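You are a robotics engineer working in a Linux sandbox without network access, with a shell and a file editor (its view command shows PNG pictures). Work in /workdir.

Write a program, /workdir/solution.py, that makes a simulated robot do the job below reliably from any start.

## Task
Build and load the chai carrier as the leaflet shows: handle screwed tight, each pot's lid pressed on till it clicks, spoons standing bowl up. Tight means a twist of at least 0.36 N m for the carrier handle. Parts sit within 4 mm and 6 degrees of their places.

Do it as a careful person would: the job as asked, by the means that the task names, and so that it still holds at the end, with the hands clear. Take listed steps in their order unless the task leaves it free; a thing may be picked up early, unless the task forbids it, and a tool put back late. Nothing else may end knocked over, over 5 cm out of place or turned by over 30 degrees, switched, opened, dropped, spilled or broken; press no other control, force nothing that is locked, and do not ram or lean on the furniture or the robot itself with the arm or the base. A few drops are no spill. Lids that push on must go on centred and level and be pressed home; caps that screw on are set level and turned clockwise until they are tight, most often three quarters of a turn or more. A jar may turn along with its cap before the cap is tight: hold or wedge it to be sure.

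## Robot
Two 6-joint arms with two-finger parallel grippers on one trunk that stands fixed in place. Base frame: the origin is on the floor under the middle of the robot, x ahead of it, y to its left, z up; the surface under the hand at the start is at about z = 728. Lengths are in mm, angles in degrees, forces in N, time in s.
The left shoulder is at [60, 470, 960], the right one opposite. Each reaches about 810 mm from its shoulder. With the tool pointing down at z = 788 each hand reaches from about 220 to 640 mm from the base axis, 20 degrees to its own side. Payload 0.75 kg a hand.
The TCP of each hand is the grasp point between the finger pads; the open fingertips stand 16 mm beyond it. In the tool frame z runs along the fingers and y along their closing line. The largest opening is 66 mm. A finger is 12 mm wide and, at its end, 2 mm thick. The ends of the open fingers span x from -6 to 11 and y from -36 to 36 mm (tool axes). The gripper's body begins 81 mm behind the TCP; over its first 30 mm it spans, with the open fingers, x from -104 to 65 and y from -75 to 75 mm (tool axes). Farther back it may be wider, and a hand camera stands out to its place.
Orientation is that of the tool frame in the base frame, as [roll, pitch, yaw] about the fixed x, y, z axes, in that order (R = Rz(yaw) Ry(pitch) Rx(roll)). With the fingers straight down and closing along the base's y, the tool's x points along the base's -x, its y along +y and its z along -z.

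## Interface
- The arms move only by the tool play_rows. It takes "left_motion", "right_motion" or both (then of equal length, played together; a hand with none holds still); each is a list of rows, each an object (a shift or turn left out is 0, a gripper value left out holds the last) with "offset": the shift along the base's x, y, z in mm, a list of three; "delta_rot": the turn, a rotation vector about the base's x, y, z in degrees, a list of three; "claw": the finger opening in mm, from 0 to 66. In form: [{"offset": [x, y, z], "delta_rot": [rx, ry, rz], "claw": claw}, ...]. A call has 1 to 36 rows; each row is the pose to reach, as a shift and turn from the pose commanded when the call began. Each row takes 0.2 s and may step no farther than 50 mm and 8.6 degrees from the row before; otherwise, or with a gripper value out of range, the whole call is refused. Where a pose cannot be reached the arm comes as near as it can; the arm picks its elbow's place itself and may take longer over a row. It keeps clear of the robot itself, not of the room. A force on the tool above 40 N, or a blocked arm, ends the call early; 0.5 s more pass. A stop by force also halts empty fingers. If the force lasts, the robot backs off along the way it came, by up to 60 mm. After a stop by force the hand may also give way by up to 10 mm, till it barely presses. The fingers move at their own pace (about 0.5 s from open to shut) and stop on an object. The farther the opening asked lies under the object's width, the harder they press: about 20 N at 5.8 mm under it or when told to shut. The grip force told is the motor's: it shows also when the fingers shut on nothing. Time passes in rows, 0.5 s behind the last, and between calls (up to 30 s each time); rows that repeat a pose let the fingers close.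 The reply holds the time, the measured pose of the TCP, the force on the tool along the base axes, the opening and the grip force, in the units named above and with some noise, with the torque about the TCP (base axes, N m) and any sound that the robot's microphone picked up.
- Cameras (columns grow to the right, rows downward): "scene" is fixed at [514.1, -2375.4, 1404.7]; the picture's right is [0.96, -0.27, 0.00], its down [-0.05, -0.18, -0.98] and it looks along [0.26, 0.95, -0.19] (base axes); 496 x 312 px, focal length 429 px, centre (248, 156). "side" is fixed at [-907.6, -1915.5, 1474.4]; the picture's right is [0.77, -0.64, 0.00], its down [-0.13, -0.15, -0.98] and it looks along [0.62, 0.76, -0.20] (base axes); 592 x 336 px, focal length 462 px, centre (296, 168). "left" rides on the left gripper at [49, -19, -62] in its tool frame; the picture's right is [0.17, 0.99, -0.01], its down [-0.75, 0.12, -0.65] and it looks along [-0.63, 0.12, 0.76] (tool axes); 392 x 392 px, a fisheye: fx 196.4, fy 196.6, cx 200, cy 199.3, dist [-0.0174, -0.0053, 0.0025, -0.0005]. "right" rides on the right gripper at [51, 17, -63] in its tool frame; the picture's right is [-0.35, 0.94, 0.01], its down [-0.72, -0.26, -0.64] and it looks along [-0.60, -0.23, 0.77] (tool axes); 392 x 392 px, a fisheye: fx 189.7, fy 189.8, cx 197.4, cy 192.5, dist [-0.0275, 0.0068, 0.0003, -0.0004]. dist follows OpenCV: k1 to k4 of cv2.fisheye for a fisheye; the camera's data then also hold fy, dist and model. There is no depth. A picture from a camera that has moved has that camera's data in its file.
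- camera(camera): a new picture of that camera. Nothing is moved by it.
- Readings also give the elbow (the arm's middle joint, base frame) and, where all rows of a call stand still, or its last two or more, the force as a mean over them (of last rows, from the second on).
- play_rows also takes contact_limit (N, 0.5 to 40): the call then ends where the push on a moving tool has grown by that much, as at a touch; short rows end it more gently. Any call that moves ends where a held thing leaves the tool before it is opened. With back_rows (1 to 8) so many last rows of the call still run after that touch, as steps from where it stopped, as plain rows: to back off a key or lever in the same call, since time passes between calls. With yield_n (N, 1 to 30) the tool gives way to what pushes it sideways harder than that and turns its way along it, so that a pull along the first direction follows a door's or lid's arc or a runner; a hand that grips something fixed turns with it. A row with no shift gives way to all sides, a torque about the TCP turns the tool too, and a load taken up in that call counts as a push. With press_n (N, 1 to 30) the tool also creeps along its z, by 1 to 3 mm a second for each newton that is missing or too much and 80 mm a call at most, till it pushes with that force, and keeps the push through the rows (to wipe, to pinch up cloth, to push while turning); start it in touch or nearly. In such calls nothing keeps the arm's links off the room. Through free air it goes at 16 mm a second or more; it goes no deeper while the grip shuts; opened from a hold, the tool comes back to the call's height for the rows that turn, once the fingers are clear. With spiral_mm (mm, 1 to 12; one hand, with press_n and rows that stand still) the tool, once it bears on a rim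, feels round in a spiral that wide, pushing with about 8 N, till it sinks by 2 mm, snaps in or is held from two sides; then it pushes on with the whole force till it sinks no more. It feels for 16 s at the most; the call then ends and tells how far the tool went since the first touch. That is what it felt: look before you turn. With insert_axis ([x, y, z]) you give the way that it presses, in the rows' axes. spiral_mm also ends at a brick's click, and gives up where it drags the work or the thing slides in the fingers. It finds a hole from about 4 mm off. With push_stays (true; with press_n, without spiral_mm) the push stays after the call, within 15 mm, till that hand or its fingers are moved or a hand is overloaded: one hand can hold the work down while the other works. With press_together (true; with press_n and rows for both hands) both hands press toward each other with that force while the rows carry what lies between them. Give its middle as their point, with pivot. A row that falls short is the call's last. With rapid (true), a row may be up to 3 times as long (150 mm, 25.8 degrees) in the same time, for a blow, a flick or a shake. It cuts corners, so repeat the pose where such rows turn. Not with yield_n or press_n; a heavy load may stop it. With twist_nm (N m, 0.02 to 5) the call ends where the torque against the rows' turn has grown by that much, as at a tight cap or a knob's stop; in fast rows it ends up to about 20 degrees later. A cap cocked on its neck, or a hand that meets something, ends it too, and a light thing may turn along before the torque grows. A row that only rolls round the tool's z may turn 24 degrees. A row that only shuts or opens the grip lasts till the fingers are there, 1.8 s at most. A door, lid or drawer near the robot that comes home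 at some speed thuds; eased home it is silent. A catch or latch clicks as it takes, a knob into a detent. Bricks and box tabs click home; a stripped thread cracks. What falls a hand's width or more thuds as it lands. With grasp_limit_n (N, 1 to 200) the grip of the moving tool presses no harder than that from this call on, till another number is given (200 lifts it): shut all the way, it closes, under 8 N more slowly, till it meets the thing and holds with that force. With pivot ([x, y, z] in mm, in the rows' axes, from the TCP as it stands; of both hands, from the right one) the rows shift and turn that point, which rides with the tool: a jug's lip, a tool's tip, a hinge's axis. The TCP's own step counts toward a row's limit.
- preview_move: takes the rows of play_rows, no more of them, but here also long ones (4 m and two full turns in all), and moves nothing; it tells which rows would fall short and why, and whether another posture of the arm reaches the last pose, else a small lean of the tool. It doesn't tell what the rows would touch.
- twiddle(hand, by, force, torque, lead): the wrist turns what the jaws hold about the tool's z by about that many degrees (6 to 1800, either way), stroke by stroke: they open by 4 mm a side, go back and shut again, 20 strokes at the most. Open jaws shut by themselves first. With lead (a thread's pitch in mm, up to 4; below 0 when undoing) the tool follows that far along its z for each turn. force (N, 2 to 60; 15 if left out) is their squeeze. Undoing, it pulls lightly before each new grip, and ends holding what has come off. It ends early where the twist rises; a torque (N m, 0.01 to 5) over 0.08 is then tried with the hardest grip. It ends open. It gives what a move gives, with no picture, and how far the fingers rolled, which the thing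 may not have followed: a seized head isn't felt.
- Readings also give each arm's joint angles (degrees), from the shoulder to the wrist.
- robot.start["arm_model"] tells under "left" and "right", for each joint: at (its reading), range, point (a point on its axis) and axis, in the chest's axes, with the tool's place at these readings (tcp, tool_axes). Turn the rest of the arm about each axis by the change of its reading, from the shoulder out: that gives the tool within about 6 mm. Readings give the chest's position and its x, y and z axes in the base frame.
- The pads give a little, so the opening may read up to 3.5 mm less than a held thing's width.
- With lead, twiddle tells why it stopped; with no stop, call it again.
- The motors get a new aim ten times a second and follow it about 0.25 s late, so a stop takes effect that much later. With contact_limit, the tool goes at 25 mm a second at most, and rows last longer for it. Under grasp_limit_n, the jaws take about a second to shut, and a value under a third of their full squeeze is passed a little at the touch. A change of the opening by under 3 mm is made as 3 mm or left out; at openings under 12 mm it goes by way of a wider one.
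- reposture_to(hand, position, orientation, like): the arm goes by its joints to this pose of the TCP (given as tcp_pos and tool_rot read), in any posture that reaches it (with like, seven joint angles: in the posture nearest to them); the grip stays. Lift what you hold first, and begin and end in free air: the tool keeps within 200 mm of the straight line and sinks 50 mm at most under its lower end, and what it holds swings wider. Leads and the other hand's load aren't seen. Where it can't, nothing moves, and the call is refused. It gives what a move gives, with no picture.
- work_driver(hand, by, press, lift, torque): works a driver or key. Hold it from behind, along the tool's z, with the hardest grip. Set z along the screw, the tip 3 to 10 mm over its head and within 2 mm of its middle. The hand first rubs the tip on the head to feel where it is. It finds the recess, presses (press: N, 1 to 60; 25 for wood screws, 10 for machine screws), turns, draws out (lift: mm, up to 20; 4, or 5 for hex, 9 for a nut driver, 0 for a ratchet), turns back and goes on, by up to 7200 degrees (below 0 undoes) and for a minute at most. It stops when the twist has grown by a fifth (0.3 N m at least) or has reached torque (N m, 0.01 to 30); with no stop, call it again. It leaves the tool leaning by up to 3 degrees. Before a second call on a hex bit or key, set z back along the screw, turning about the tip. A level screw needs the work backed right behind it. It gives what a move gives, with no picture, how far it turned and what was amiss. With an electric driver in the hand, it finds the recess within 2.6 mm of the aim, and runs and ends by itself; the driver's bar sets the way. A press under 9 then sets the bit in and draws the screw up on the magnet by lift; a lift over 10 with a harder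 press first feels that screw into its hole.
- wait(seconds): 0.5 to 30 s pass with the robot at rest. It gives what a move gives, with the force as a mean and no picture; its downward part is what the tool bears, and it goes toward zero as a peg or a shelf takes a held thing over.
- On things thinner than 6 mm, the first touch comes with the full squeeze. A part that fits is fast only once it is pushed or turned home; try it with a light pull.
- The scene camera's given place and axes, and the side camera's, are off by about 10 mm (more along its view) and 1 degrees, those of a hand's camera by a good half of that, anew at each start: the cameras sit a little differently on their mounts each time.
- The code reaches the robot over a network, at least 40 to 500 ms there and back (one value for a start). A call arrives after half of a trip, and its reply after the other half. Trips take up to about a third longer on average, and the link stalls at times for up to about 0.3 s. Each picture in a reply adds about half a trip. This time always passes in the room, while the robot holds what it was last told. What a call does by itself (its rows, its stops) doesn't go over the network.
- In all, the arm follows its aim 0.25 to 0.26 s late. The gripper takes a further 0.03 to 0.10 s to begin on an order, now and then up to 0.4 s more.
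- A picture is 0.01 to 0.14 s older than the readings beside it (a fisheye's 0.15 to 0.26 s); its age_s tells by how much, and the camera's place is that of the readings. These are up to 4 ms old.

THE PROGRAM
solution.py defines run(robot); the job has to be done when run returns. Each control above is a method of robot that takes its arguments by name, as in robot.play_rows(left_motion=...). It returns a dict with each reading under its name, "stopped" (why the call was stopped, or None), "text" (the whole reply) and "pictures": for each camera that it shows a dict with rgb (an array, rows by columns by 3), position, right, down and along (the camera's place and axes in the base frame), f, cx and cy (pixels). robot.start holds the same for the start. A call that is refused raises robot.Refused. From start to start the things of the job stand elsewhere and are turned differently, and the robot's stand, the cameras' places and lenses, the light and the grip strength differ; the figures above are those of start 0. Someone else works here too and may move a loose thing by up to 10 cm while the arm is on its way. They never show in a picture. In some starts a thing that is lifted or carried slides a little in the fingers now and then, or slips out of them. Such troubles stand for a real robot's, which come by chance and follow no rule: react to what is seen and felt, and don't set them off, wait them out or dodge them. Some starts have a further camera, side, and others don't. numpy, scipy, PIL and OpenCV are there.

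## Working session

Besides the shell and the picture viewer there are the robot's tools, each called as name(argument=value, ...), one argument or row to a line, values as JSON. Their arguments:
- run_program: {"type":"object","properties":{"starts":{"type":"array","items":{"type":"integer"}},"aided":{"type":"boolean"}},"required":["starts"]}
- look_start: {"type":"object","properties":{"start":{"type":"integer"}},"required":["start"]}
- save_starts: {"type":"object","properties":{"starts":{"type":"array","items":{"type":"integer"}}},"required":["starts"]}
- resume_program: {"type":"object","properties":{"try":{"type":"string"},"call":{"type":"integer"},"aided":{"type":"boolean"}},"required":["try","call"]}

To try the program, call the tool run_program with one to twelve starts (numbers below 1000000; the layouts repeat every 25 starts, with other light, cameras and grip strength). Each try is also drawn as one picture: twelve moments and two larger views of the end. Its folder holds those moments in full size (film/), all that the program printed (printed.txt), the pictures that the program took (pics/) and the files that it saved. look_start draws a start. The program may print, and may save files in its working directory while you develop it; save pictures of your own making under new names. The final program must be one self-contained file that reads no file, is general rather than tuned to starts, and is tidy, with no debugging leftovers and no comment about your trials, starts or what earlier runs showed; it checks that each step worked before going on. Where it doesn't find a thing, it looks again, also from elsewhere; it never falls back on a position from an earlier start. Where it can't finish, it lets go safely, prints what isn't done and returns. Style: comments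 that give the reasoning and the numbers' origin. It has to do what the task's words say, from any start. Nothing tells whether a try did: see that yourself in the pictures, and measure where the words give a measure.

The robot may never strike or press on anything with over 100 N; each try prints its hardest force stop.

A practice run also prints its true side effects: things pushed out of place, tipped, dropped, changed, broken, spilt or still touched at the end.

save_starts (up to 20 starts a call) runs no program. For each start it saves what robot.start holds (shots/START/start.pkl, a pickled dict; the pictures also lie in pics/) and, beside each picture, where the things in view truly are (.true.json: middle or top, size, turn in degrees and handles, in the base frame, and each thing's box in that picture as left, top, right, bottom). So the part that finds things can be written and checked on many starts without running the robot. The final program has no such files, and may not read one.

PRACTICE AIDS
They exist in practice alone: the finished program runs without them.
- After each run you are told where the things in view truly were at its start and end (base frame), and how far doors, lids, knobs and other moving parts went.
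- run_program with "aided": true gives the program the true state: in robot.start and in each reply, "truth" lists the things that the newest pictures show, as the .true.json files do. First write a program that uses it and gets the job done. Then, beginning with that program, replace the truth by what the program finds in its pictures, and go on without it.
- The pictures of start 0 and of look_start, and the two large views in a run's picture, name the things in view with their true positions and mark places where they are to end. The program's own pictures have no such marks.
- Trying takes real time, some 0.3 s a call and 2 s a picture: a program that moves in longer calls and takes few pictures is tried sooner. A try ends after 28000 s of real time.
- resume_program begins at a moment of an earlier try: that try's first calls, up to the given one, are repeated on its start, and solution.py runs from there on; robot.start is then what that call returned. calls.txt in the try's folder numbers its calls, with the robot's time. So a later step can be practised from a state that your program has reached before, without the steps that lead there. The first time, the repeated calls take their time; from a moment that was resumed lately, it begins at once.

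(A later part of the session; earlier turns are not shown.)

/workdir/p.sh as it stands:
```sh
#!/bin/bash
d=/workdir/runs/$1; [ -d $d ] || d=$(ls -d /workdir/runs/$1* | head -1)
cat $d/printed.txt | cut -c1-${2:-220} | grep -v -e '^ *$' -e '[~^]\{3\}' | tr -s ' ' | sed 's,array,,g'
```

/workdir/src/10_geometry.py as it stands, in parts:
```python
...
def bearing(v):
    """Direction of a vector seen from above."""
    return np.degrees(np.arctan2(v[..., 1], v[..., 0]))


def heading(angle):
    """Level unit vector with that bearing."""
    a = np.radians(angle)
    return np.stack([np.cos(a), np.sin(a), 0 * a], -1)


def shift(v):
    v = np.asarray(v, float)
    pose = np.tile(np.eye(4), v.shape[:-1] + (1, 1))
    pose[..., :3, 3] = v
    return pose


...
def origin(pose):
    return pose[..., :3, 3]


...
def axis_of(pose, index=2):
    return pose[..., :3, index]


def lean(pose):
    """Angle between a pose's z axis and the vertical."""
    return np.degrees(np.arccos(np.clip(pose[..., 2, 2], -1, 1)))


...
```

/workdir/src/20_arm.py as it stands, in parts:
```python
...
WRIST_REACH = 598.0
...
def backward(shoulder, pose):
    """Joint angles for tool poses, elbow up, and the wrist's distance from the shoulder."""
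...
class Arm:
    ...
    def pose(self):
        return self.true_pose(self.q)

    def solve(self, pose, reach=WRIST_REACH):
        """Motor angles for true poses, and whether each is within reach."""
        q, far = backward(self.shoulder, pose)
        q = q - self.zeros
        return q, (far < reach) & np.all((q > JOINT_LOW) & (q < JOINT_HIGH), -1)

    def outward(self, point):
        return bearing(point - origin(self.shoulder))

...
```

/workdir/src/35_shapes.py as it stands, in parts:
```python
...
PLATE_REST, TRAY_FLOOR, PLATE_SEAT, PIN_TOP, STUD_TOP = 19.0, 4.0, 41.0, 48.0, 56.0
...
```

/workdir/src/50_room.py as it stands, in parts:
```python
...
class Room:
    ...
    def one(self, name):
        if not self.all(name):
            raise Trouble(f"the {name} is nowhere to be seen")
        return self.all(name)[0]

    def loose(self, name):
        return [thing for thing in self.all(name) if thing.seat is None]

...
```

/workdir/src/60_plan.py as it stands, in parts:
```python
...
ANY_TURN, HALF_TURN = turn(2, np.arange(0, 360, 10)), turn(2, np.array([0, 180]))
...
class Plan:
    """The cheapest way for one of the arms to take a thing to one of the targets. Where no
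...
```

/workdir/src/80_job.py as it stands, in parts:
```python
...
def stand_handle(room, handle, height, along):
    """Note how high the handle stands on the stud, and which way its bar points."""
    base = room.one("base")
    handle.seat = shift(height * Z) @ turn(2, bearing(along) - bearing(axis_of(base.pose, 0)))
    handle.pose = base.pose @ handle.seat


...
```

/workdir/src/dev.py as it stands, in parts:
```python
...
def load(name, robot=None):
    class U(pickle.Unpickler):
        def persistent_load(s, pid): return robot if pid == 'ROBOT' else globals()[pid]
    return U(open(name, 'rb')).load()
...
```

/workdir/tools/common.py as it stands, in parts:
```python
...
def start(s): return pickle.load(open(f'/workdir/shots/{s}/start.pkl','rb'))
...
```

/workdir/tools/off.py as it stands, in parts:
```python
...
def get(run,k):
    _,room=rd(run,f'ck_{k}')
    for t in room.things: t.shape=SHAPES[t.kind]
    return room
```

run_program(
  starts=[10011,20037,30063,40089,50115,60141,70167,80193,90219,100245,110271,120297],
)

```text
start 10011: the program ran to its end; ended at 1625 s after 947 calls; force stops 0; side effects: none; picture: runs/085_start10011/film.png
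truly, at the start (base frame, mm): carrier base middle [561.0, 24.0, 762.0], turned -92.0 degrees; spacer sleeve middle [465.0, -287.0, 751.0], turned 77.0 degrees; ring plate middle [384.0, 39.0, 752.0], turned 85.0 degrees; cutting glass middle [512.0, 280.0, 777.0], turned -39.0 degrees; cutting glass middle [525.0, -236.0, 777.0], turned -79.0 degrees; cutting glass middle [456.0, -198.0, 777.0], turned 89.0 degrees; cutting glass middle [498.0, 367.0, 777.0], turned -174.0 degrees; cutting glass middle [617.0, 256.0, 777.0], turned 100.0 degrees; cutting glass middle [356.0, 370.0, 777.0], turned -121.0 degrees; white sugar pot middle [690.0, 334.0, 769.0], turned -16.0 degrees; green fennel pot middle [360.0, 263.0, 769.0], turned -153.0 degrees; stirring spoon middle [350.0, -304.0, 800.0], turned -55.0 degrees; stirring spoon middle [335.0, -345.0, 800.0], turned -36.0 degrees; carrier handle middle [315.0, -246.0, 746.0], turned 138.0 degrees; white pot lid middle [546.0, -310.0, 748.0], turned 3.0 degrees; green pot lid middle [654.0, -292.0, 748.0], turned -13.0 degrees
truly, at the end (base frame, mm): carrier base middle [557.0, 16.0, 762.0], turned -95.0 degrees; spacer sleeve middle [558.0, 17.0, 756.0], turned 22.0 degrees; ring plate middle [558.0, 16.0, 775.0], turned 85.0 degrees; cutting glass middle [603.0, 62.0, 782.0], turned 137.0 degrees; cutting glass middle [514.0, -29.0, 782.0], turned -172.0 degrees; cutting glass middle [593.0, -37.0, 782.0], turned -97.0 degrees; cutting glass middle [608.0, 141.0, 782.0], turned 131.0 degrees; cutting glass middle [520.0, 68.0, 782.0], turned 65.0 degrees; cutting glass middle [528.0, 147.0, 782.0], turned 124.0 degrees; white sugar pot middle [587.0, -114.0, 774.0], turned -73.0 degrees; green fennel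 pot middle [505.0, -106.0, 774.0], turned -82.0 degrees; stirring spoon middle [613.0, 9.0, 799.0], turned 75.0 degrees; stirring spoon middle [498.0, 21.0, 799.0], turned -35.0 degrees; carrier handle middle [557.0, 16.0, 847.0], turned 66.0 degrees; white pot lid middle [587.0, -114.0, 814.0], turned 29.0 degrees; green pot lid middle [505.0, -106.0, 814.0], turned 7.0 degrees
Trouble with the handle screwed on tight: no hand can get at the handle.
Trouble with glass 1 in its hole: the glass is not where it should be.
The carrier is built and loaded.

start 20037: the program ran to its end; ended at 1686 s after 895 calls; force stops 0; side effects: none; picture: runs/085_start20037/film.png
truly, at the start (base frame, mm): carrier base middle [555.0, 8.0, 758.0], turned -80.0 degrees; spacer sleeve middle [431.0, -396.0, 747.0], turned -127.0 degrees; ring plate middle [360.0, -7.0, 747.0], turned 99.0 degrees; cutting glass middle [330.0, 217.0, 772.0], turned 150.0 degrees; cutting glass middle [357.0, 328.0, 772.0], turned 14.0 degrees; cutting glass middle [434.0, 241.0, 772.0], turned -159.0 degrees; cutting glass middle [250.0, 322.0, 772.0], turned -171.0 degrees; cutting glass middle [472.0, 321.0, 772.0], turned 152.0 degrees; cutting glass middle [557.0, 275.0, 772.0], turned -164.0 degrees; white sugar pot middle [362.0, -448.0, 765.0], turned 66.0 degrees; green fennel pot middle [443.0, -285.0, 765.0], turned -156.0 degrees; stirring spoon middle [359.0, -290.0, 796.0], turned -71.0 degrees; stirring spoon middle [373.0, -332.0, 796.0], turned -87.0 degrees; carrier handle middle [545.0, -282.0, 741.0], turned 121.0 degrees; white pot lid middle [624.0, -203.0, 743.0], turned 176.0 degrees; green pot lid middle [584.0, -362.0, 743.0], turned -99.0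 degrees
truly, at the end (base frame, mm): carrier base middle [541.0, 8.0, 758.0], turned -86.0 degrees; ring plate middle [541.0, 7.0, 770.0], turned 93.0 degrees; cutting glass middle [584.0, -41.0, 777.0], turned -167.0 degrees; cutting glass middle [571.0, 138.0, 777.0], turned -13.0 degrees; cutting glass middle [504.0, -46.0, 777.0], turned 124.0 degrees; cutting glass middle [492.0, 132.0, 777.0], turned 84.0 degrees; cutting glass middle [497.0, 54.0, 777.0], turned -13.0 degrees; cutting glass middle [578.0, 61.0, 777.0], turned 10.0 degrees; white sugar pot middle [588.0, -119.0, 770.0], turned 120.0 degrees; green fennel pot middle [507.0, -123.0, 770.0], turned -83.0 degrees; stirring spoon middle [480.0, 3.0, 795.0], turned 134.0 degrees; stirring spoon middle [600.0, 8.0, 795.0], turned -105.0 degrees; carrier handle middle [541.0, 8.0, 842.0], turned 47.0 degrees; white pot lid middle [588.0, -119.0, 809.0], turned -142.0 degrees; green pot lid middle [507.0, -123.0, 809.0], turned -38.0 degrees; spoon block middle [354.0, -283.0, 748.0], turned -71.0 degrees
The carrier is built and loaded.

start 30063: the program ran to its end; ended at 1731 s after 916 calls; force stops 0; side effects: none; picture: runs/085_start30063/film.png
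truly, at the start (base frame, mm): carrier base middle [613.0, -72.0, 758.0], turned -88.0 degrees; spacer sleeve middle [532.0, -438.0, 747.0], turned -170.0 degrees; ring plate middle [414.0, -65.0, 748.0], turned 93.0 degrees; cutting glass middle [464.0, -344.0, 773.0], turned -84.0 degrees; cutting glass middle [379.0, 260.0, 773.0], turned -111.0 degrees; cutting glass middle [587.0, 151.0, 773.0], turned -74.0 degrees; cutting glass middle [483.0, 257.0, 773.0], turned -91.0 degrees; cutting glass middle [758.0, 284.0, 773.0], turned 18.0 degrees; cutting glass middle [389.0, 162.0, 773.0], turned -13.0 degrees; white sugar pot middle [537.0, -308.0, 765.0], turned -169.0 degrees; green fennel pot middle [493.0, 167.0, 765.0], turned 142.0 degrees; stirring spoon middle [390.0, -358.0, 796.0], turned -109.0 degrees; stirring spoon middle [388.0, -400.0, 796.0], turned 18.0 degrees; carrier handle middle [328.0, -359.0, 744.0], turned 159.0 degrees; white pot lid middle [613.0, -431.0, 744.0], turned -111.0 degrees; green pot lid middle [698.0, -289.0, 744.0], turned -38.0 degrees
truly, at the end (base frame, mm): carrier base middle [603.0, -71.0, 758.0], turned -90.0 degrees; spacer sleeve middle [603.0, -71.0, 752.0], turned -165.0 degrees; ring plate middle [602.0, -72.0, 771.0], turned 90.0 degrees; cutting glass middle [641.0, -122.0, 778.0], turned -158.0 degrees; cutting glass middle [560.0, -23.0, 778.0], turned 100.0 degrees; cutting glass middle [561.0, -122.0, 778.0], turned -115.0 degrees; cutting glass middle [641.0, 57.0, 778.0], turned -100.0 degrees; cutting glass middle [561.0, 57.0, 778.0], turned 9.0 degrees; cutting glass middle [640.0, -20.0, 778.0], turned -171.0 degrees; white sugar pot middle [644.0, -198.0, 770.0], turned -138.0 degrees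; green fennel pot middle [563.0, -200.0, 770.0], turned -139.0 degrees; stirring spoon middle [662.0, -74.0, 795.0], turned 141.0 degrees; stirring spoon middle [546.0, -70.0, 795.0], turned 25.0 degrees; carrier handle middle [603.0, -71.0, 843.0], turned 68.0 degrees; white pot lid middle [644.0, -198.0, 810.0], turned -66.0 degrees; green pot lid middle [563.0, -200.0, 810.0], turned 73.0 degrees
Trouble with the plate's rest out of the way: the rest has slipped out of the fingers.
A spoon leans in its hole, with its bowl 7 mm aside.
The carrier is built and loaded.

start 40089: the program ran to its end; ended at 1892 s after 1001 calls; force stops 0; side effects: none; picture: runs/085_start40089/film.png
truly, at the start (base frame, mm): carrier base middle [567.0, 1.0, 746.0], turned -63.0 degrees; spacer sleeve middle [645.0, -403.0, 735.0], turned 68.0 degrees; ring plate middle [375.0, -47.0, 736.0], turned -70.0 degrees; cutting glass middle [521.0, -382.0, 761.0], turned -159.0 degrees; cutting glass middle [294.0, 250.0, 761.0], turned -129.0 degrees; cutting glass middle [623.0, 258.0, 761.0], turned 19.0 degrees; cutting glass middle [546.0, -271.0, 761.0], turned -155.0 degrees; cutting glass middle [500.0, 265.0, 761.0], turned 49.0 degrees; cutting glass middle [301.0, 169.0, 761.0], turned -8.0 degrees; white sugar pot middle [372.0, 244.0, 753.0], turned -65.0 degrees; green fennel pot middle [556.0, 341.0, 753.0], turned 108.0 degrees; stirring spoon middle [399.0, -323.0, 784.0], turned -92.0 degrees; stirring spoon middle [407.0, -367.0, 784.0], turned 164.0 degrees; carrier handle middle [396.0, -466.0, 730.0], turned -114.0 degrees; white pot lid middle [716.0, -340.0, 732.0], turned 99.0 degrees; green pot lid middle [670.0, -231.0, 732.0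], turned -135.0 degrees
truly, at the end (base frame, mm): carrier base middle [555.0, -6.0, 746.0], turned -74.0 degrees; ring plate middle [555.0, -6.0, 759.0], turned -74.0 degrees; cutting glass middle [607.0, -43.0, 766.0], turned 137.0 degrees; cutting glass middle [501.0, 30.0, 766.0], turned 81.0 degrees; cutting glass middle [479.0, 106.0, 766.0], turned -27.0 degrees; cutting glass middle [530.0, -65.0, 766.0], turned 148.0 degrees; cutting glass middle [557.0, 128.0, 766.0], turned 25.0 degrees; cutting glass middle [579.0, 54.0, 766.0], turned 179.0 degrees; white sugar pot middle [627.0, -118.0, 758.0], turned -49.0 degrees; green fennel pot middle [550.0, -140.0, 758.0], turned -56.0 degrees; stirring spoon middle [611.0, 8.0, 783.0], turned 115.0 degrees; stirring spoon middle [500.0, -21.0, 783.0], turned -154.0 degrees; carrier handle middle [555.0, -6.0, 831.0], turned -169.0 degrees; white pot lid middle [627.0, -118.0, 798.0], turned -156.0 degrees; green pot lid middle [550.0, -140.0, 798.0], turned -30.0 degrees; spoon block middle [396.0, -316.0, 736.0], turned -80.0 degrees
Trouble with glass 2 in its hole: the glass is not where it should be.
Trouble with the plate's rest out of the way: the rest has slipped out of the fingers.
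Trouble with the green pot in its hole: the green pot has slipped out of the fingers.
The carrier is built and loaded.

start 50115: the program ran to its end; ended at 1913 s after 882 calls; force stops 0; side effects: none; picture: runs/085_start50115/film.png
truly, at the start (base frame, mm): carrier base middle [566.0, -26.0, 757.0], turned -81.0 degrees; spacer sleeve middle [318.0, -329.0, 746.0], turned -174.0 degrees; ring plate middle [393.0, -46.0, 746.0], turned -81.0 degrees; cutting glass middle [550.0, -244.0, 771.0], turned -111.0 degrees; cutting glass middle [341.0, 325.0, 771.0], turned 64.0 degrees; cutting glass middle [456.0, 175.0, 771.0], turned -10.0 degrees; cutting glass middle [467.0, 296.0, 771.0], turned 129.0 degrees; cutting glass middle [526.0, 239.0, 771.0], turned -13.0 degrees; cutting glass middle [650.0, -239.0, 771.0], turned 42.0 degrees; white sugar pot middle [335.0, 175.0, 764.0], turned 19.0 degrees; green fennel pot middle [664.0, 340.0, 764.0], turned -117.0 degrees; stirring spoon middle [398.0, -319.0, 795.0], turned -108.0 degrees; stirring spoon middle [409.0, -362.0, 795.0], turned -97.0 degrees; carrier handle middle [481.0, -391.0, 741.0], turned 134.0 degrees; white pot lid middle [642.0, -351.0, 742.0], turned -150.0 degrees; green pot lid middle [739.0, -298.0, 742.0], turned 26.0 degrees
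truly, at the end (base frame, mm): carrier base middle [567.0, -25.0, 757.0], turned -80.0 degrees; spacer sleeve middle [567.0, -25.0, 751.0], turned -27.0 degrees; ring plate middle [567.0, -26.0, 769.0], turned -80.0 degrees; cutting glass middle [614.0, -69.0, 776.0], turned 48.0 degrees; cutting glass middle [504.0, 94.0, 776.0], turned -26.0 degrees; cutting glass middle [597.0, 30.0, 776.0], turned -149.0 degrees; cutting glass middle [583.0, 107.0, 776.0], turned 98.0 degrees; cutting glass middle [517.0, 16.0, 776.0], turned 47.0 degrees; cutting glass middle [535.0, -82.0, 776.0], turned 91.0 degrees; white sugar pot middle [627.0, -145.0, 769.0], turned 88.0 degrees; green fennel pot middle [655.0, 64.0, 764.0], turned -153.0 degrees; stirring spoon middle [398.0, -319.0, 795.0], turned -108.0 degrees; stirring spoon middle [409.0, -362.0, 795.0], turned -97.0 degrees; carrier handle middle [567.0, -25.0, 841.0], turned 45.0 degrees; white pot lid middle [642.0, -351.0, 742.0], turned -150.0 degrees; green pot lid middle [739.0, -298.0, 742.0], turned 26.0 degrees
Trouble with the green pot in its hole: the right arm cannot reach [562.  52. 788.].
Trouble with the green pot in its hole: the right arm cannot reach [562.  52. 787.].
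Trouble with the green pot in its hole: the right arm cannot reach [562.  52. 787.].
Trouble with the green pot in its hole: the right arm cannot reach [562.  52. 787.].
Trouble with the green pot in its hole: the right arm cannot reach [562.  52. 787.].
Not done: the green pot in its hole; the white lid pressed on; the green lid pressed on; the far spoon in its hole; the near spoon in its hole.

start 60141: the program ran to its end; ended at 1677 s after 930 calls; force stops 1, the hardest at 54 N; side effects: none; picture: runs/085_start60141/film.png
truly, at the start (base frame, mm): carrier base middle [544.0, 133.0, 757.0], turned -86.0 degrees; spacer sleeve middle [568.0, -253.0, 746.0], turned 34.0 degrees; ring plate middle [330.0, 95.0, 746.0], turned 94.0 degrees; cutting glass middle [504.0, -177.0, 771.0], turned -75.0 degrees; cutting glass middle [388.0, 333.0, 771.0], turned 11.0 degrees; cutting glass middle [383.0, 441.0, 771.0], turned 88.0 degrees; cutting glass middle [274.0, 360.0, 771.0], turned -62.0 degrees; cutting glass middle [624.0, 402.0, 771.0], turned -37.0 degrees; cutting glass middle [589.0, -105.0, 771.0], turned 14.0 degrees; white sugar pot middle [505.0, 340.0, 764.0], turned -94.0 degrees; green fennel pot middle [494.0, 448.0, 764.0], turned 167.0 degrees; stirring spoon middle [354.0, -178.0, 795.0], turned -77.0 degrees; stirring spoon middle [367.0, -220.0, 795.0], turned -14.0 degrees; carrier handle middle [386.0, -283.0, 741.0], turned -67.0 degrees; white pot lid middle [429.0, -152.0, 742.0], turned -137.0 degrees; green pot lid middle [674.0, -218.0, 742.0], turned 66.0 degrees
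truly, at the end (base frame, mm): carrier base middle [547.0, 135.0, 757.0], turned -85.0 degrees; ring plate middle [546.0, 135.0, 769.0], turned -85.0 degrees; cutting glass middle [591.0, 90.0, 776.0], turned 70.0 degrees; cutting glass middle [580.0, 188.0, 776.0], turned 117.0 degrees; cutting glass middle [494.0, 259.0, 776.0], turned 147.0 degrees; cutting glass middle [500.0, 180.0, 776.0], turned 163.0 degrees; cutting glass middle [572.0, 267.0, 776.0], turned -91.0 degrees; cutting glass middle [511.0, 81.0, 776.0], turned 20.0 degrees; white sugar pot middle [598.0, 11.0, 769.0], turned -88.0 degrees; green fennel pot middle [517.0, 5.0, 769.0], turned 81.0 degrees; stirring spoon middle [607.0, 141.0, 794.0], turned -93.0 degrees; stirring spoon middle [491.0, 127.0, 794.0], turned -150.0 degrees; carrier handle middle [547.0, 135.0, 841.0], turned 91.0 degrees; white pot lid middle [598.0, 11.0, 808.0], turned -71.0 degrees; green pot lid middle [517.0, 5.0, 808.0], turned 41.0 degrees; blue tiffin tin middle [471.0, -370.0, 753.0], turned 3.0 degrees
Trouble with the handle screwed on tight: the handle does not keep still in the fingers.
While clearing the right hand: the handle cannot be placed as it is held.
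While clearing the right hand: the handle cannot be placed as it is held.
Trouble with the near spoon in its hole: the spoon is not where it should be.
The carrier is built and loaded.

start 70167: the program ran to its end; ended at 1571 s after 911 calls; force stops 0; side effects: none; picture: runs/085_start70167/film.png
truly, at the start (base frame, mm): carrier base middle [556.0, 44.0, 747.0], turned -93.0 degrees; spacer sleeve middle [368.0, -404.0, 736.0], turned 89.0 degrees; ring plate middle [372.0, 23.0, 737.0], turned -88.0 degrees; cutting glass middle [493.0, -358.0, 762.0], turned -33.0 degrees; cutting glass middle [336.0, 348.0, 762.0], turned -64.0 degrees; cutting glass middle [438.0, 237.0, 762.0], turned 177.0 degrees; cutting glass middle [461.0, 359.0, 762.0], turned -6.0 degrees; cutting glass middle [609.0, 266.0, 762.0], turned 24.0 degrees; cutting glass middle [353.0, 247.0, 762.0], turned -168.0 degrees; white sugar pot middle [599.0, 355.0, 754.0], turned -66.0 degrees; green fennel pot middle [611.0, -354.0, 754.0], turned 70.0 degrees; stirring spoon middle [363.0, -253.0, 785.0], turned -164.0 degrees; stirring spoon middle [360.0, -292.0, 785.0], turned -6.0 degrees; carrier handle middle [589.0, -228.0, 731.0], turned 31.0 degrees; white pot lid middle [456.0, -234.0, 733.0], turned 99.0 degrees; green pot lid middle [683.0, -306.0, 733.0], turned -102.0 degrees
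truly, at the end (base frame, mm): carrier base middle [550.0, 39.0, 747.0], turned -90.0 degrees; spacer sleeve middle [550.0, 39.0, 741.0], turned -109.0 degrees; ring plate middle [550.0, 39.0, 759.0], turned -89.0 degrees; cutting glass middle [590.0, -10.0, 767.0], turned -123.0 degrees; cutting glass middle [507.0, 167.0, 767.0], turned -172.0 degrees; cutting glass middle [590.0, 90.0, 767.0], turned -162.0 degrees; cutting glass middle [586.0, 169.0, 767.0], turned -45.0 degrees; cutting glass middle [510.0, -11.0, 767.0], turned 85.0 degrees; cutting glass middle [508.0, 88.0, 767.0], turned 22.0 degrees; white sugar pot middle [591.0, -89.0, 759.0], turned -146.0 degrees; green fennel pot middle [510.0, -90.0, 759.0], turned 140.0 degrees; stirring spoon middle [494.0, 36.0, 784.0], turned -156.0 degrees; stirring spoon middle [608.0, 39.0, 784.0], turned -78.0 degrees; carrier handle middle [550.0, 39.0, 832.0], turned 171.0 degrees; white pot lid middle [591.0, -89.0, 799.0], turned 151.0 degrees; green pot lid middle [510.0, -90.0, 799.0], turned -128.0 degrees
The carrier is built and loaded.

start 80193: the program ran to its end; ended at 1573 s after 900 calls; force stops 0; side effects: none; picture: runs/085_start80193/film.png
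truly, at the start (base frame, mm): carrier base middle [598.0, -67.0, 751.0], turned -85.0 degrees; spacer sleeve middle [429.0, -512.0, 740.0], turned 144.0 degrees; ring plate middle [391.0, -104.0, 741.0], turned 96.0 degrees; cutting glass middle [670.0, 249.0, 766.0], turned -4.0 degrees; cutting glass middle [429.0, 244.0, 766.0], turned -95.0 degrees; cutting glass middle [557.0, 146.0, 766.0], turned 48.0 degrees; cutting glass middle [661.0, -456.0, 766.0], turned 131.0 degrees; cutting glass middle [312.0, 204.0, 766.0], turned -30.0 degrees; cutting glass middle [659.0, -296.0, 766.0], turned 23.0 degrees; white sugar pot middle [312.0, 106.0, 758.0], turned -172.0 degrees; green fennel pot middle [474.0, 173.0, 758.0], turned 157.0 degrees; stirring spoon middle [421.0, -395.0, 789.0], turned -73.0 degrees; stirring spoon middle [433.0, -435.0, 789.0], turned 23.0 degrees; carrier handle middle [561.0, -308.0, 735.0], turned -118.0 degrees; white pot lid middle [583.0, -477.0, 737.0], turned -50.0 degrees; green pot lid middle [734.0, -343.0, 737.0], turned -6.0 degrees
truly, at the end (base frame, mm): carrier base middle [587.0, -69.0, 751.0], turned -84.0 degrees; spacer sleeve middle [587.0, -69.0, 745.0], turned 147.0 degrees; ring plate middle [587.0, -70.0, 763.0], turned -85.0 degrees; cutting glass middle [533.0, 55.0, 771.0], turned -29.0 degrees; cutting glass middle [614.0, 61.0, 771.0], turned -121.0 degrees; cutting glass middle [621.0, -18.0, 771.0], turned -57.0 degrees; cutting glass middle [630.0, -116.0, 771.0], turned -153.0 degrees; cutting glass middle [540.0, -25.0, 771.0], turned 176.0 degrees; cutting glass middle [552.0, -123.0, 771.0], turned 78.0 degrees; white sugar pot middle [638.0, -194.0, 763.0], turned -117.0 degrees; green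 fennel pot middle [558.0, -201.0, 763.0], turned 164.0 degrees; stirring spoon middle [644.0, -63.0, 788.0], turned 71.0 degrees; stirring spoon middle [530.0, -73.0, 788.0], turned 17.0 degrees; carrier handle middle [587.0, -69.0, 836.0], turned 24.0 degrees; white pot lid middle [638.0, -194.0, 803.0], turned -33.0 degrees; green pot lid middle [558.0, -201.0, 803.0], turned 129.0 degrees
The carrier is built and loaded.

start 90219: the program ran to its end; ended at 1911 s after 899 calls; force stops 0; side effects: none; picture: runs/085_start90219/film.png
truly, at the start (base frame, mm): carrier base middle [569.0, 105.0, 750.0], turned -95.0 degrees; spacer sleeve middle [420.0, -238.0, 738.0], turned 127.0 degrees; ring plate middle [369.0, 122.0, 739.0], turned -93.0 degrees; cutting glass middle [731.0, 309.0, 764.0], turned -52.0 degrees; cutting glass middle [434.0, 418.0, 764.0], turned -110.0 degrees; cutting glass middle [537.0, 321.0, 764.0], turned -83.0 degrees; cutting glass middle [516.0, 399.0, 764.0], turned -165.0 degrees; cutting glass middle [362.0, 349.0, 764.0], turned -117.0 degrees; cutting glass middle [358.0, -162.0, 764.0], turned -16.0 degrees; white sugar pot middle [612.0, -135.0, 756.0], turned -22.0 degrees; green fennel pot middle [642.0, 363.0, 756.0], turned 102.0 degrees; stirring spoon middle [276.0, -191.0, 788.0], turned 179.0 degrees; stirring spoon middle [270.0, -232.0, 788.0], turned -61.0 degrees; carrier handle middle [542.0, -268.0, 735.0], turned 152.0 degrees; white pot lid middle [609.0, -257.0, 735.0], turned -19.0 degrees; green pot lid middle [433.0, -119.0, 735.0], turned 8.0 degrees
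truly, at the end (base frame, mm): carrier base middle [573.0, 107.0, 750.0], turned -91.0 degrees; spacer sleeve middle [573.0, 107.0, 743.0], turned -163.0 degrees; ring plate middle [573.0, 107.0, 762.0], turned 89.0 degrees; cutting glass middle [533.0, 236.0, 769.0], turned 152.0 degrees; cutting glass middle [614.0, 236.0, 769.0], turned -161.0 degrees; cutting glass middle [531.0, 58.0, 769.0], turned -86.0 degrees; cutting glass middle [532.0, 157.0, 769.0], turned 38.0 degrees; cutting glass middle [613.0, 157.0, 769.0], turned -27.0 degrees; cutting glass middle [612.0, 56.0, 769.0], turned -47.0 degrees; white sugar pot middle [611.0, -20.0, 761.0], turned 26.0 degrees; green fennel pot middle [529.0, -21.0, 761.0], turned 21.0 degrees; stirring spoon middle [513.0, 109.0, 787.0], turned -2.0 degrees; stirring spoon middle [629.0, 110.0, 786.0], turned -76.0 degrees; carrier handle middle [573.0, 107.0, 834.0], turned -175.0 degrees; white pot lid middle [611.0, -20.0, 801.0], turned 36.0 degrees; green pot lid middle [529.0, -21.0, 801.0], turned 2.0 degrees
Trouble with glass 2 in its hole: the glass is not where it should be.
The carrier is built and loaded.

start 100245: the program ran to its end; ended at 2169 s after 1021 calls; force stops 0; side effects: none; picture: runs/085_start100245/film.png
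truly, at the start (base frame, mm): carrier base middle [592.0, -99.0, 755.0], turned -91.0 degrees; spacer sleeve middle [677.0, -355.0, 744.0], turned -56.0 degrees; ring plate middle [405.0, -137.0, 745.0], turned -94.0 degrees; cutting glass middle [380.0, 138.0, 770.0], turned -8.0 degrees; cutting glass middle [395.0, 245.0, 770.0], turned -136.0 degrees; cutting glass middle [580.0, -492.0, 770.0], turned -1.0 degrees; cutting glass middle [522.0, 261.0, 770.0], turned 24.0 degrees; cutting glass middle [614.0, -379.0, 770.0], turned -39.0 degrees; cutting glass middle [594.0, 113.0, 770.0], turned 138.0 degrees; white sugar pot middle [677.0, 223.0, 762.0], turned 165.0 degrees; green fennel pot middle [455.0, 122.0, 762.0], turned -161.0 degrees; stirring spoon middle [423.0, -414.0, 793.0], turned -131.0 degrees; stirring spoon middle [423.0, -460.0, 793.0], turned -169.0 degrees; carrier handle middle [383.0, -388.0, 742.0], turned -39.0 degrees; white pot lid middle [663.0, -450.0, 741.0], turned -120.0 degrees; green pot lid middle [531.0, -378.0, 741.0], turned -82.0 degrees
truly, at the end (base frame, mm): carrier base middle [581.0, -110.0, 755.0], turned -91.0 degrees; ring plate middle [582.0, -111.0, 767.0], turned 89.0 degrees; cutting glass middle [541.0, -61.0, 775.0], turned 131.0 degrees; cutting glass middle [543.0, 17.0, 775.0], turned 133.0 degrees; cutting glass middle [620.0, -162.0, 775.0], turned 177.0 degrees; cutting glass middle [624.0, 16.0, 775.0], turned -7.0 degrees; cutting glass middle [540.0, -160.0, 775.0], turned 59.0 degrees; cutting glass middle [622.0, -62.0, 775.0], turned 97.0 degrees; white sugar pot middle [617.0, -241.0, 767.0], turned -106.0 degrees; green fennel pot middle [537.0, -239.0, 767.0], turned -76.0 degrees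; stirring spoon middle [522.0, -114.0, 792.0], turned 167.0 degrees; carrier handle middle [581.0, -110.0, 840.0], turned 17.0 degrees; white pot lid middle [617.0, -241.0, 807.0], turned -82.0 degrees; green pot lid middle [537.0, -239.0, 807.0], turned -74.0 degrees; spoon block middle [424.0, -407.0, 745.0], turned -91.0 degrees; blue tiffin tin middle [490.0, -565.0, 751.0], turned -24.0 degrees
Trouble with the sleeve on the stud: no hand can get at the sleeve.
Trouble with glass 1 in its hole: the glass cannot be placed as it is held.
Trouble with glass 1 in its hole: the glass is not where it should be.
Trouble with the near spoon in its hole: the spoon is not where it should be.
The carrier is built and loaded.

start 110271: the program ran to its end; ended at 1796 s after 966 calls; force stops 0; side effects: none; picture: runs/085_start110271/film.png
truly, at the start (base frame, mm): carrier base middle [588.0, -49.0, 749.0], turned -100.0 degrees; spacer sleeve middle [285.0, -442.0, 738.0], turned 95.0 degrees; ring plate middle [395.0, -22.0, 738.0], turned 64.0 degrees; cutting glass middle [421.0, 232.0, 763.0], turned 120.0 degrees; cutting glass middle [348.0, 328.0, 763.0], turned -55.0 degrees; cutting glass middle [615.0, 165.0, 763.0], turned 84.0 degrees; cutting glass middle [490.0, 312.0, 763.0], turned -165.0 degrees; cutting glass middle [773.0, 147.0, 763.0], turned -82.0 degrees; cutting glass middle [723.0, 265.0, 763.0], turned -8.0 degrees; white sugar pot middle [509.0, -276.0, 756.0], turned -17.0 degrees; green fennel pot middle [432.0, -308.0, 756.0], turned 58.0 degrees; stirring spoon middle [308.0, -285.0, 787.0], turned -97.0 degrees; stirring spoon middle [301.0, -327.0, 787.0], turned 22.0 degrees; carrier handle middle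 [431.0, -380.0, 732.0], turned 87.0 degrees; white pot lid middle [608.0, -308.0, 734.0], turned -35.0 degrees; green pot lid middle [647.0, -422.0, 734.0], turned 5.0 degrees
truly, at the end (base frame, mm): carrier base middle [579.0, -58.0, 749.0], turned -102.0 degrees; ring plate middle [579.0, -59.0, 761.0], turned 78.0 degrees; cutting glass middle [529.0, -99.0, 768.0], turned 59.0 degrees; cutting glass middle [551.0, -2.0, 768.0], turned 123.0 degrees; cutting glass middle [607.0, -117.0, 768.0], turned -159.0 degrees; cutting glass middle [627.0, -18.0, 768.0], turned -116.0 degrees; cutting glass middle [566.0, 75.0, 768.0], turned -146.0 degrees; cutting glass middle [643.0, 60.0, 768.0], turned -109.0 degrees; white sugar pot middle [593.0, -193.0, 761.0], turned 1.0 degrees; green fennel pot middle [513.0, -177.0, 761.0], turned 135.0 degrees; stirring spoon middle [524.0, -45.0, 786.0], turned 2.0 degrees; carrier handle middle [579.0, -58.0, 833.0], turned -172.0 degrees; white pot lid middle [593.0, -193.0, 800.0], turned -47.0 degrees; green pot lid middle [513.0, -177.0, 800.0], turned 83.0 degrees; blue tiffin tin middle [430.0, -486.0, 745.0], turned 21.0 degrees; spoon block middle [309.0, -274.0, 739.0], turned -97.0 degrees
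The carrier is built and loaded.

start 120297: the program ran to its end; ended at 1873 s after 912 calls; force stops 0; side effects: none; picture: runs/085_start120297/film.png
truly, at the start (base frame, mm): carrier base middle [602.0, -69.0, 747.0], turned -89.0 degrees; spacer sleeve middle [490.0, -466.0, 736.0], turned -130.0 degrees; ring plate middle [424.0, -87.0, 736.0], turned 94.0 degrees; cutting glass middle [325.0, 151.0, 762.0], turned -71.0 degrees; cutting glass middle [341.0, 234.0, 762.0], turned -171.0 degrees; cutting glass middle [444.0, 156.0, 762.0], turned -25.0 degrees; cutting glass middle [565.0, 202.0, 762.0], turned -177.0 degrees; cutting glass middle [660.0, 198.0, 762.0], turned 29.0 degrees; cutting glass middle [557.0, -308.0, 762.0], turned -107.0 degrees; white sugar pot middle [454.0, 247.0, 754.0], turned -79.0 degrees; green fennel pot middle [400.0, -501.0, 754.0], turned 117.0 degrees; stirring spoon middle [312.0, -398.0, 785.0], turned -27.0 degrees; stirring spoon middle [309.0, -444.0, 785.0], turned -139.0 degrees; carrier handle middle [429.0, -382.0, 731.0], turned -25.0 degrees; white pot lid middle [708.0, -402.0, 732.0], turned 7.0 degrees; green pot lid middle [604.0, -436.0, 732.0], turned -89.0 degrees
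truly, at the end (base frame, mm): carrier base middle [593.0, -80.0, 747.0], turned -94.0 degrees; spacer sleeve middle [593.0, -80.0, 741.0], turned 17.0 degrees; ring plate middle [593.0, -81.0, 759.0], turned 86.0 degrees; cutting glass middle [548.0, -128.0, 767.0], turned -76.0 degrees; cutting glass middle [556.0, -30.0, 767.0], turned 24.0 degrees; cutting glass middle [634.0, -32.0, 767.0], turned -168.0 degrees; cutting glass middle [641.0, 44.0, 767.0], turned 150.0 degrees; cutting glass middle [561.0, 49.0, 767.0], turned 6.0 degrees; cutting glass middle [628.0, -134.0, 767.0], turned 179.0 degrees; white sugar pot middle [623.0, -211.0, 759.0], turned -84.0 degrees; green fennel pot middle [543.0, -207.0, 759.0], turned 111.0 degrees; stirring spoon middle [648.0, -82.0, 784.0], turned 120.0 degrees; stirring spoon middle [537.0, -76.0, 784.0], turned -178.0 degrees; carrier handle middle [593.0, -80.0, 831.0], turned -176.0 degrees; white pot lid middle [623.0, -211.0, 798.0], turned 82.0 degrees; green pot lid middle [543.0, -207.0, 798.0], turned -62.0 degrees
The carrier is built and loaded.
```

```bash
cd /workdir; ./p.sh 083_start2000 200 | grep -B12 -A12 "cannot reach"; sed -n 1,58p src/20_arm.py; ls runs/085_start50115 runs/085_start50115/film; ls runs/085_start50115/pics | wc -l; ls runs/085_start100245/pics | tail -14
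```

```text
[540/90] hold glass 0.67 67 [ 0.8 -0.2 0.5 0. -0. 0. ] 52.4
[543/91] hold glass 0.65 68 [ 0.5 0.3 -0.3 0.2 -0.6 0.2] 52.0
[543/91] carrier 0.69 314 [ 0.9 -0.5 -0.1 -0.3 -0.1 -0.1]
[544/91] near [ 0.1 -0.5 3. ] [ 3.3 -2.2 4.3]
[544/91] over [ 0.1 -0.5 3. ]
[545/91] enter 1.0 [ 0. 0.7 -9. ] [-2.9 0.2 3. ]
[551/91] down True [ 0.8 -0.1 0.9] None
[554/92] carrier 0.66 288 [-0.4 -0. 0.9 -0.3 0.2 0.1]
[554/92] INSPECT glass 1.11 1.35 0.63 [-0.2 -0.5 -0.5] 2.05 None
[554/92] CHECKPOINT 9 clock 1067.5
[556/92] PLAN glass right False 6.96 55.98 56.0 [ 1.2 0.7 74.1] [502.5 72.3 720.5]
[559/93] seen glass 1.8 [ 4.2 1.5 -0.2 0. -0. 0. ]
Trouble with glass 6 in its hole: the right arm cannot reach [ 761. -205. 793.].
[560/93] TROUBLE Trouble at insert>fetch>pick>grasp>reach_for>move
[566/94] carrier 0.81 341 [-1. -0.5 0.1 0.2 -0. 0. ]
[574/97] looked again []
[575/97] PLAN glass right False 8.07 48.99 49.0 [-8. -4.6 80.7] [502.5 72.4 720.5]
[578/98] seen glass 1.75 [-0.1 0.1 0.5 0. 0. -0. ]
[580/98] at [-1.5 0.6 -0.1 -0. -0. -0.1]
[581/98] width 56.1 [ 0.2 -1.4 0.1 0.2 -0.1 -0.3]
[583/99] hold glass 0.79 71 [ 1.7 -0.3 0. -0.3 -0.2 -0.6] 56.1
[586/100] hold glass 0.89 71 [ 0. -0.1 0. 0. 0. 0. ] 56.1
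[588/100] put [-1.2 0.9 -0.3]
[591/101] seen glass 2.12 [-2.1 -0.8 -0.1 0. 0. -0. ]
[594/101] PLAN glass left True 0.65 13.98 14.0 [ 0.8 -2.3 72.6] [334. 149.9 724.7]
# --------------------------------------------------------------------------------------
# The arms.
# --------------------------------------------------------------------------------------
# Link sizes, read off robot.start["arm_model"]: the upper arm is cranked by 60 in 300.
UPPER_ARM = np.array([60.0, 0.0, 300.0])
FOREARM, HAND = 300.0, 199.7
# The wrist reaches 606 from the shoulder; stopping short keeps the elbow clearly bent.
WRIST_REACH = 598.0
# The model's joint ranges, less a margin where the job can spare it. The wrist always stays
# bent one way, since it has to whirl round to pass through straight.
JOINT_LOW = np.array([-150.0, -60.0, 25.0, -168.0, 9.0, -168.0])
JOINT_HIGH = np.array([150.0, 70.0, 165.0, 168.0, 122.0, 168.0])
JOINT_STIFFNESS = np.array([95, 145, 230, 70, 110, 27])  # N m per radian, from pushes on the table
WIDE_OPEN = 66.0


class Trouble(Exception):
    """A step did not work out; the message says what was seen or felt."""


def forward(shoulder, q):
    """Tool pose for joint angles (..., 6)."""
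    q = np.moveaxis(np.asarray(q), -1, 0)
    return (shoulder @ turn(2, q[0]) @ turn(1, q[1]) @ shift(UPPER_ARM) @ turn(1, q[2])
            @ shift(FOREARM * Z) @ turn(2, q[3]) @ turn(1, q[4]) @ turn(2, q[5])
            @ shift(HAND * Z))


def backward(shoulder, pose):
    """Joint angles for tool poses, elbow up, and the wrist's distance from the shoulder."""
    pose = inv(shoulder) @ pose
    wrist = origin(pose) - HAND * axis_of(pose)
    far, upper = norm(wrist), norm(UPPER_ARM)
    crank = np.arctan2(UPPER_ARM[0], UPPER_ARM[2])
    bend = np.arccos(np.clip((far**2 - upper**2 - FOREARM**2) / (2 * upper * FOREARM), -1, 1))
    rise = np.arctan2(FOREARM * np.sin(bend), upper + FOREARM * np.cos(bend))
    q0 = bearing(wrist)
    q1 = np.degrees(np.arctan2(norm(wrist[..., :2]), wrist[..., 2]) - rise - crank)
    q2 = np.degrees(bend + crank)
    m = turn(1, -q1 - q2) @ turn(2, -q0) @ pose
    q5 = np.degrees(np.arctan2(m[..., 2, 1], -m[..., 2, 0]))
    return np.stack([q0, q1, q2, bearing(axis_of(m)), lean(m), q5], -1), far


def trails(q):
    """Reading minus command of each joint after it has moved down its scale (first row) or
    up it (second row). Measured in free air; the shoulder's share grows as it leans out."""
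    out = np.sin(np.radians(q[1]))
    sag = np.array([0, 0.92 + out, 0.42, 0, 0, 0])
    friction = np.array([0.15, 0.92 + 0.52 * out, 0.38, 0.2, 0.26, 0.15])
    return np.array([sag + friction, sag - friction])


class Arm:
    """One arm: turns true poses into rows, and readings into true poses."""

    def __init__(self, robot, side):
        self.robot, self.side, self.partner = robot, side, None
runs/085_start50115:
calls.txt
film
film.png
pics
printed.txt
solution.py

runs/085_start50115/film:
00_0s.png
01_49s.png
02_97s.png
03_181s.png
04_290s.png
05_466s.png
06_638s.png
07_921s.png
08_1078s.png
09_1330s.png
10_1556s.png
11_1913s.png
374
965_right.json
965_right.png
967_right.json
967_right.png
970_right.json
970_right.png
976_right.json
976_right.png
980_right.json
980_right.png
987_right.json
987_right.png
997_right.json
997_right.png
```

View /workdir/runs/085_start50115/film.png

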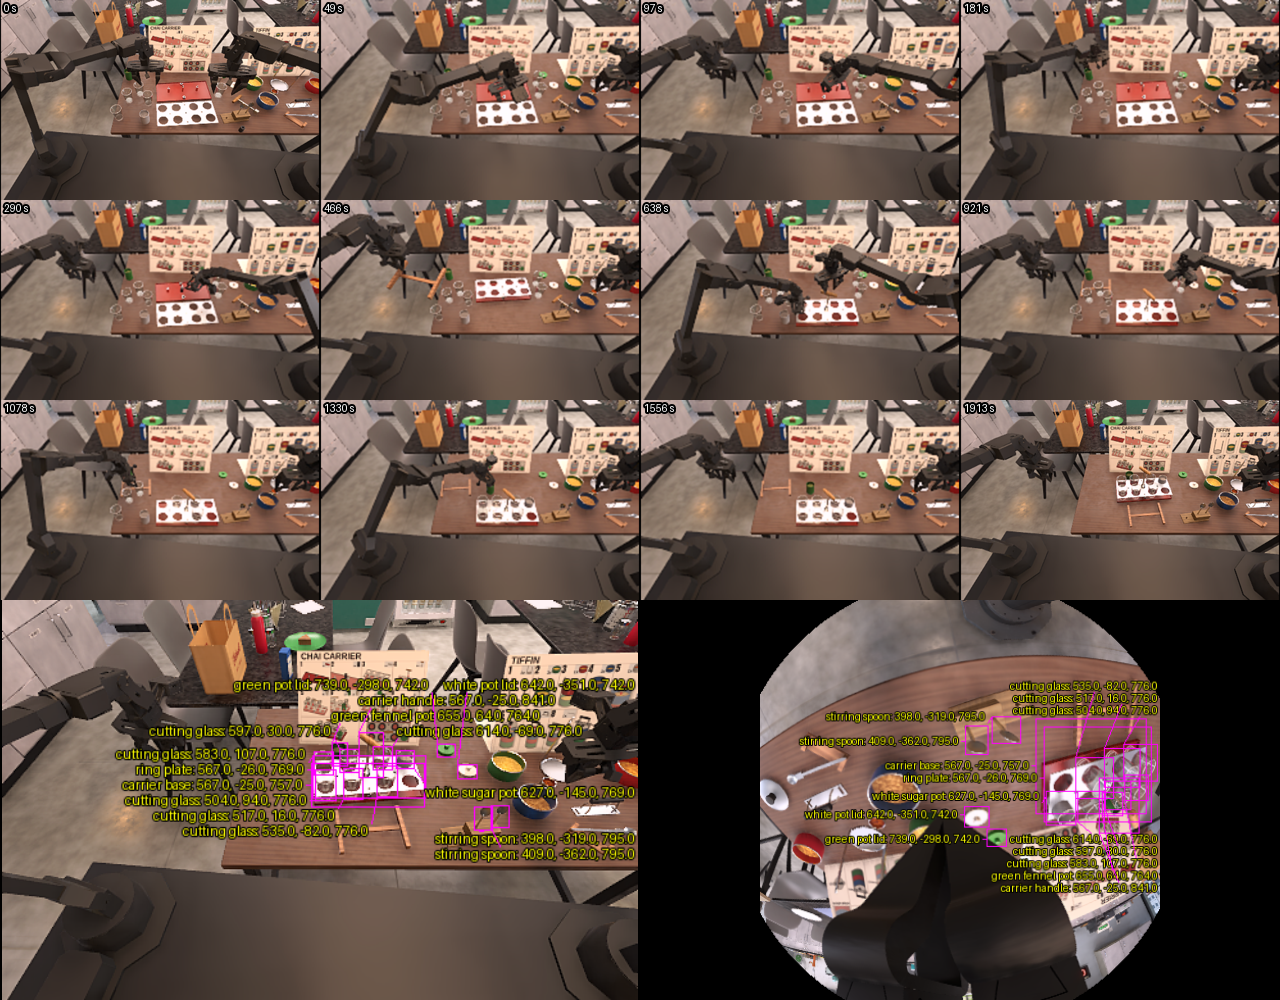

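```bash
cd /workdir/tools; cat > x.py <<'E'
from off import *
import pickle
d=pickle.load(open(glob.glob('/workdir/shots/*/start.pkl')[0],'rb'));print(d['arm_model']['right']['range'])
def show(p,thing):
    if p.cost==np.inf: print('inf',p.can_take);return
    o=[]
    for P in (thing.pose,p.target):
        g=P@p.grip;q,far=backward(p.arm.shoulder,g)
        out=heading(p.arm.outward(origin(g)))
        m=[k for k in np.arange(0,40,.5) if p.arm.solve(shift(k*out)@g,WRIST_REACH+4)[1]]
        o.append(f'{origin(P).round()} q1 {(q-p.arm.zeros)[1]:.1f} q4 {q[4]:.0f} far {far:.0f} margin {max(m)}')
    print(p.arm.side,p.final,round(p.cost,2),'tilt',round(180-lean(thing.pose@p.grip)),*o)
room=get('080_start1015',12)
pot=room.one('green pot');T=room.one('base').pose@shift([128,-40,TRAY_FLOOR])@ANY_TURN
print(room.one('base').middle,room.one('rest').middle,bearing(axis_of(room.one('handle').pose,0)))
h=room.one('handle');P0=pot.pose
for yaw in (0,45,90,135):
    stand_handle(room,h,PLATE_SEAT,heading(yaw));print('bar',yaw)
    pot.pose=P0
    for k in range(3):
        p=Plan(room,pot,T,relay=True);show(p,pot)
        if p.final: break
        pot.pose=p.target
    for xy in ((560,48),(562,52)):
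        pot.pose=shift([*xy,room.table]);show(Plan(room,pot,T,relay=True),pot)
room=get('083_start2000',9);g=room.loose('glass')[0];show(Plan(room,g,room.one('base').pose@shift([-128,-40,TRAY_FLOOR])@ANY_TURN,relay=True),g)
E
python3 x.py; cd ..; for r in runs/08[03]_*; do awk -v r=$r '/PLAN/{if(last=="False" && $4$5 !~ arm){flag=1}else{flag=0}; last=($5=="False"||$6=="False")?"False":"True"; arm=($4=="left"||$5=="left")?"left":"right"} /seen/{if(flag){print substr(r,6),$0; flag=0}}' $r/printed.txt; done | cut -c1-100 | head -70
```

```text
[[-175.0, 175.0], [-104.0, 70.0], [0.0, 0.0], [2.0, 178.0], [-175.0, 175.0], [-105.0, 126.0], [-175.0, 175.0]]
[394.77 -51.53 761.9 ] [502.31 270.23 740.1 ] -168.04668976026161
bar 0
left False 5.33 tilt 21 [670. 336. 730.] q1 53.8 q4 48 far 557 margin 39.5 [319. 184. 733.] q1 27.9 q4 53 far 402 margin 39.5
right True 2.25 tilt 42 [319. 184. 733.] q1 62.3 q4 29 far 574 margin 20.5 [ 370. -183.  738.] q1 44.8 q4 83 far 491 margin 39.5
right True 2.86 tilt 42 [560.  48. 733.] q1 68.7 q4 37 far 593 margin 2.5 [ 370. -183.  738.] q1 44.8 q4 83 far 491 margin 39.5
right True 2.97 tilt 42 [562.  52. 733.] q1 68.7 q4 34 far 593 margin 2.5 [ 370. -183.  738.] q1 44.8 q4 83 far 491 margin 39.5
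bar 45
left False 5.33 tilt 21 [670. 336. 730.] q1 53.8 q4 48 far 557 margin 39.5 [319. 184. 733.] q1 27.9 q4 53 far 402 margin 39.5
right True 2.25 tilt 42 [319. 184. 733.] q1 62.3 q4 29 far 574 margin 20.5 [ 370. -183.  738.] q1 44.8 q4 83 far 491 margin 39.5
right True 2.72 tilt 42 [560.  48. 733.] q1 66.9 q4 33 far 588 margin 7.0 [ 370. -183.  738.] q1 44.8 q4 83 far 491 margin 39.5
right True 2.91 tilt 42 [562.  52. 733.] q1 68.7 q4 34 far 593 margin 2.5 [ 370. -183.  738.] q1 44.8 q4 83 far 491 margin 39.5
bar 90
left False 5.33 tilt 21 [670. 336. 730.] q1 53.8 q4 48 far 557 margin 39.5 [319. 184. 733.] q1 27.9 q4 53 far 402 margin 39.5
right True 2.25 tilt 42 [319. 184. 733.] q1 62.3 q4 29 far 574 margin 20.5 [ 370. -183.  738.] q1 44.8 q4 83 far 491 margin 39.5
right True 2.86 tilt 42 [560.  48. 733.] q1 68.7 q4 37 far 593 margin 2.5 [ 370. -183.  738.] q1 44.8 q4 83 far 491 margin 39.5
right True 3.49 tilt 42 [562.  52. 733.] q1 68.7 q4 34 far 593 margin 2.5 [ 370. -183.  738.] q1 44.8 q4 83 far 491 margin 39.5
bar 135
left False 5.33 tilt 21 [670. 336. 730.] q1 53.8 q4 48 far 557 margin 39.5 [319. 184. 733.] q1 27.9 q4 53 far 402 margin 39.5
right True 2.25 tilt 42 [319. 184. 733.] q1 62.3 q4 29 far 574 margin 20.5 [ 370. -183.  738.] q1 44.8 q4 83 far 491 margin 39.5
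right True 2.86 tilt 42 [560.  48. 733.] q1 68.7 q4 37 far 593 margin 2.5 [ 370. -183.  738.] q1 44.8 q4 83 far 491 margin 39.5
right True 3.49 tilt 42 [562.  52. 733.] q1 68.7 q4 34 far 593 margin 2.5 [ 370. -183.  738.] q1 44.8 q4 83 far 491 margin 39.5
right False 6.96 tilt 56 [ 756. -208.  719.] q1 69.0 q4 17 far 585 margin 2.5 [503.  72. 721.] q1 65.9 q4 40 far 575 margin 12.5
080_start1012 [109/43] seen sleeve 1.61 [-1.6 -2.5 -0.4 -0.   0.   0. ]
080_start1015 [700/109] seen green pot 2.37 [ 0.7  2.7 -0.6  0.   0.   0. ]
080_start1016 [107/43] seen sleeve 1.82 [ 0.1 -0.7 -0.2 -0.   0.   0. ]
080_start1017 [705/118] seen white pot 2.18 [ 0.5  0.7  0.4  0.   0.  -0. ]
080_start1018 [628/106] seen white pot 2.29 [ 0.  -0.1  1.3  0.  -0.  -0. ]
080_start1018 [675/114] seen green pot 2.34 [ 0.6  3.2 -0.7  0.  -0.   0. ]
080_start1019 [108/43] seen sleeve 2.0 [-0.  -0.2 -0.3 -0.  -0.   0. ]
080_start1020 [638/109] seen white pot 2.13 [-2.1 -0.4  0.5  0.  -0.  -0. ]
080_start1021 [456/79] seen glass 2.1 [-0.1  0.   0.4  0.   0.   0. ]
080_start1022 [107/43] seen sleeve 1.71 [ 0.8 -0.3 -0.6 -0.  -0.   0. ]
080_start1022 [630/102] seen white pot 2.71 [-0.4 -0.1  0.4  0.   0.  -0. ]
080_start1023 [610/103] seen white pot 2.25 [-1.1 -0.2  1.   0.   0.  -0.1]
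080_start1023 [682/116] seen green pot 1.92 [-1.4  0.6  0.3  0.   0.   0. ]
083_start1024 [461/81] seen glass 2.27 [ 0.2 -0.1  0.4  0.  -0.   0.1]
083_start1024 [723/121] seen green pot 2.17 [ 0.2  0.9 -0.3  0.   0.   0. ]
083_start2000 [597/102] seen glass 1.96 [ 0.   0.1 -0.7 -0.   0.   0.1]
083_start2526 [649/105] seen white pot 2.17 [-0.8 -0.6  0.1  0.  -0.   0. ]
083_start2526 [701/113] seen green pot 2.13 [-0.1  0.6  0.5 -0.   0.   0. ]
083_start3052 [110/43] seen sleeve 1.94 [ 0.3 -0.8 -0.1 -0.   0.   0. ]
083_start3503 [107/43] seen sleeve 1.8 [-0.8  0.5 -0.2 -0.   0.   0. ]
083_start4029 [653/107] seen white pot 2.13 [-0.2  1.7  0.2  0.   0.  -0. ]
083_start4029 [700/115] seen green pot 2.32 [-0.1  3.1  0.9  0.   0.  -0. ]
083_start4555 [517/100] seen glass 2.28 [ 0.3 -1.3  0.8  0.   0.  -0.1]
083_start5006 [657/118] seen white pot 2.29 [-0.5  0.5  0.3  0.   0.  -0. ]
083_start5532 [611/103] seen white pot 2.25 [-0.8 -0.2  1.3  0.   0.  -0. ]
083_start5532 [658/111] seen green pot 2.0 [-0.5  0.1 -0.   0.   0.  -0. ]
083_start6058 [654/113] seen green pot 2.24 [-0.1 -0.3  0.7  0.   0.  -0. ]
083_start7035 [108/43] seen sleeve 1.97 [ 0.1  0.4 -0.4  0.  -0.   0. ]
```

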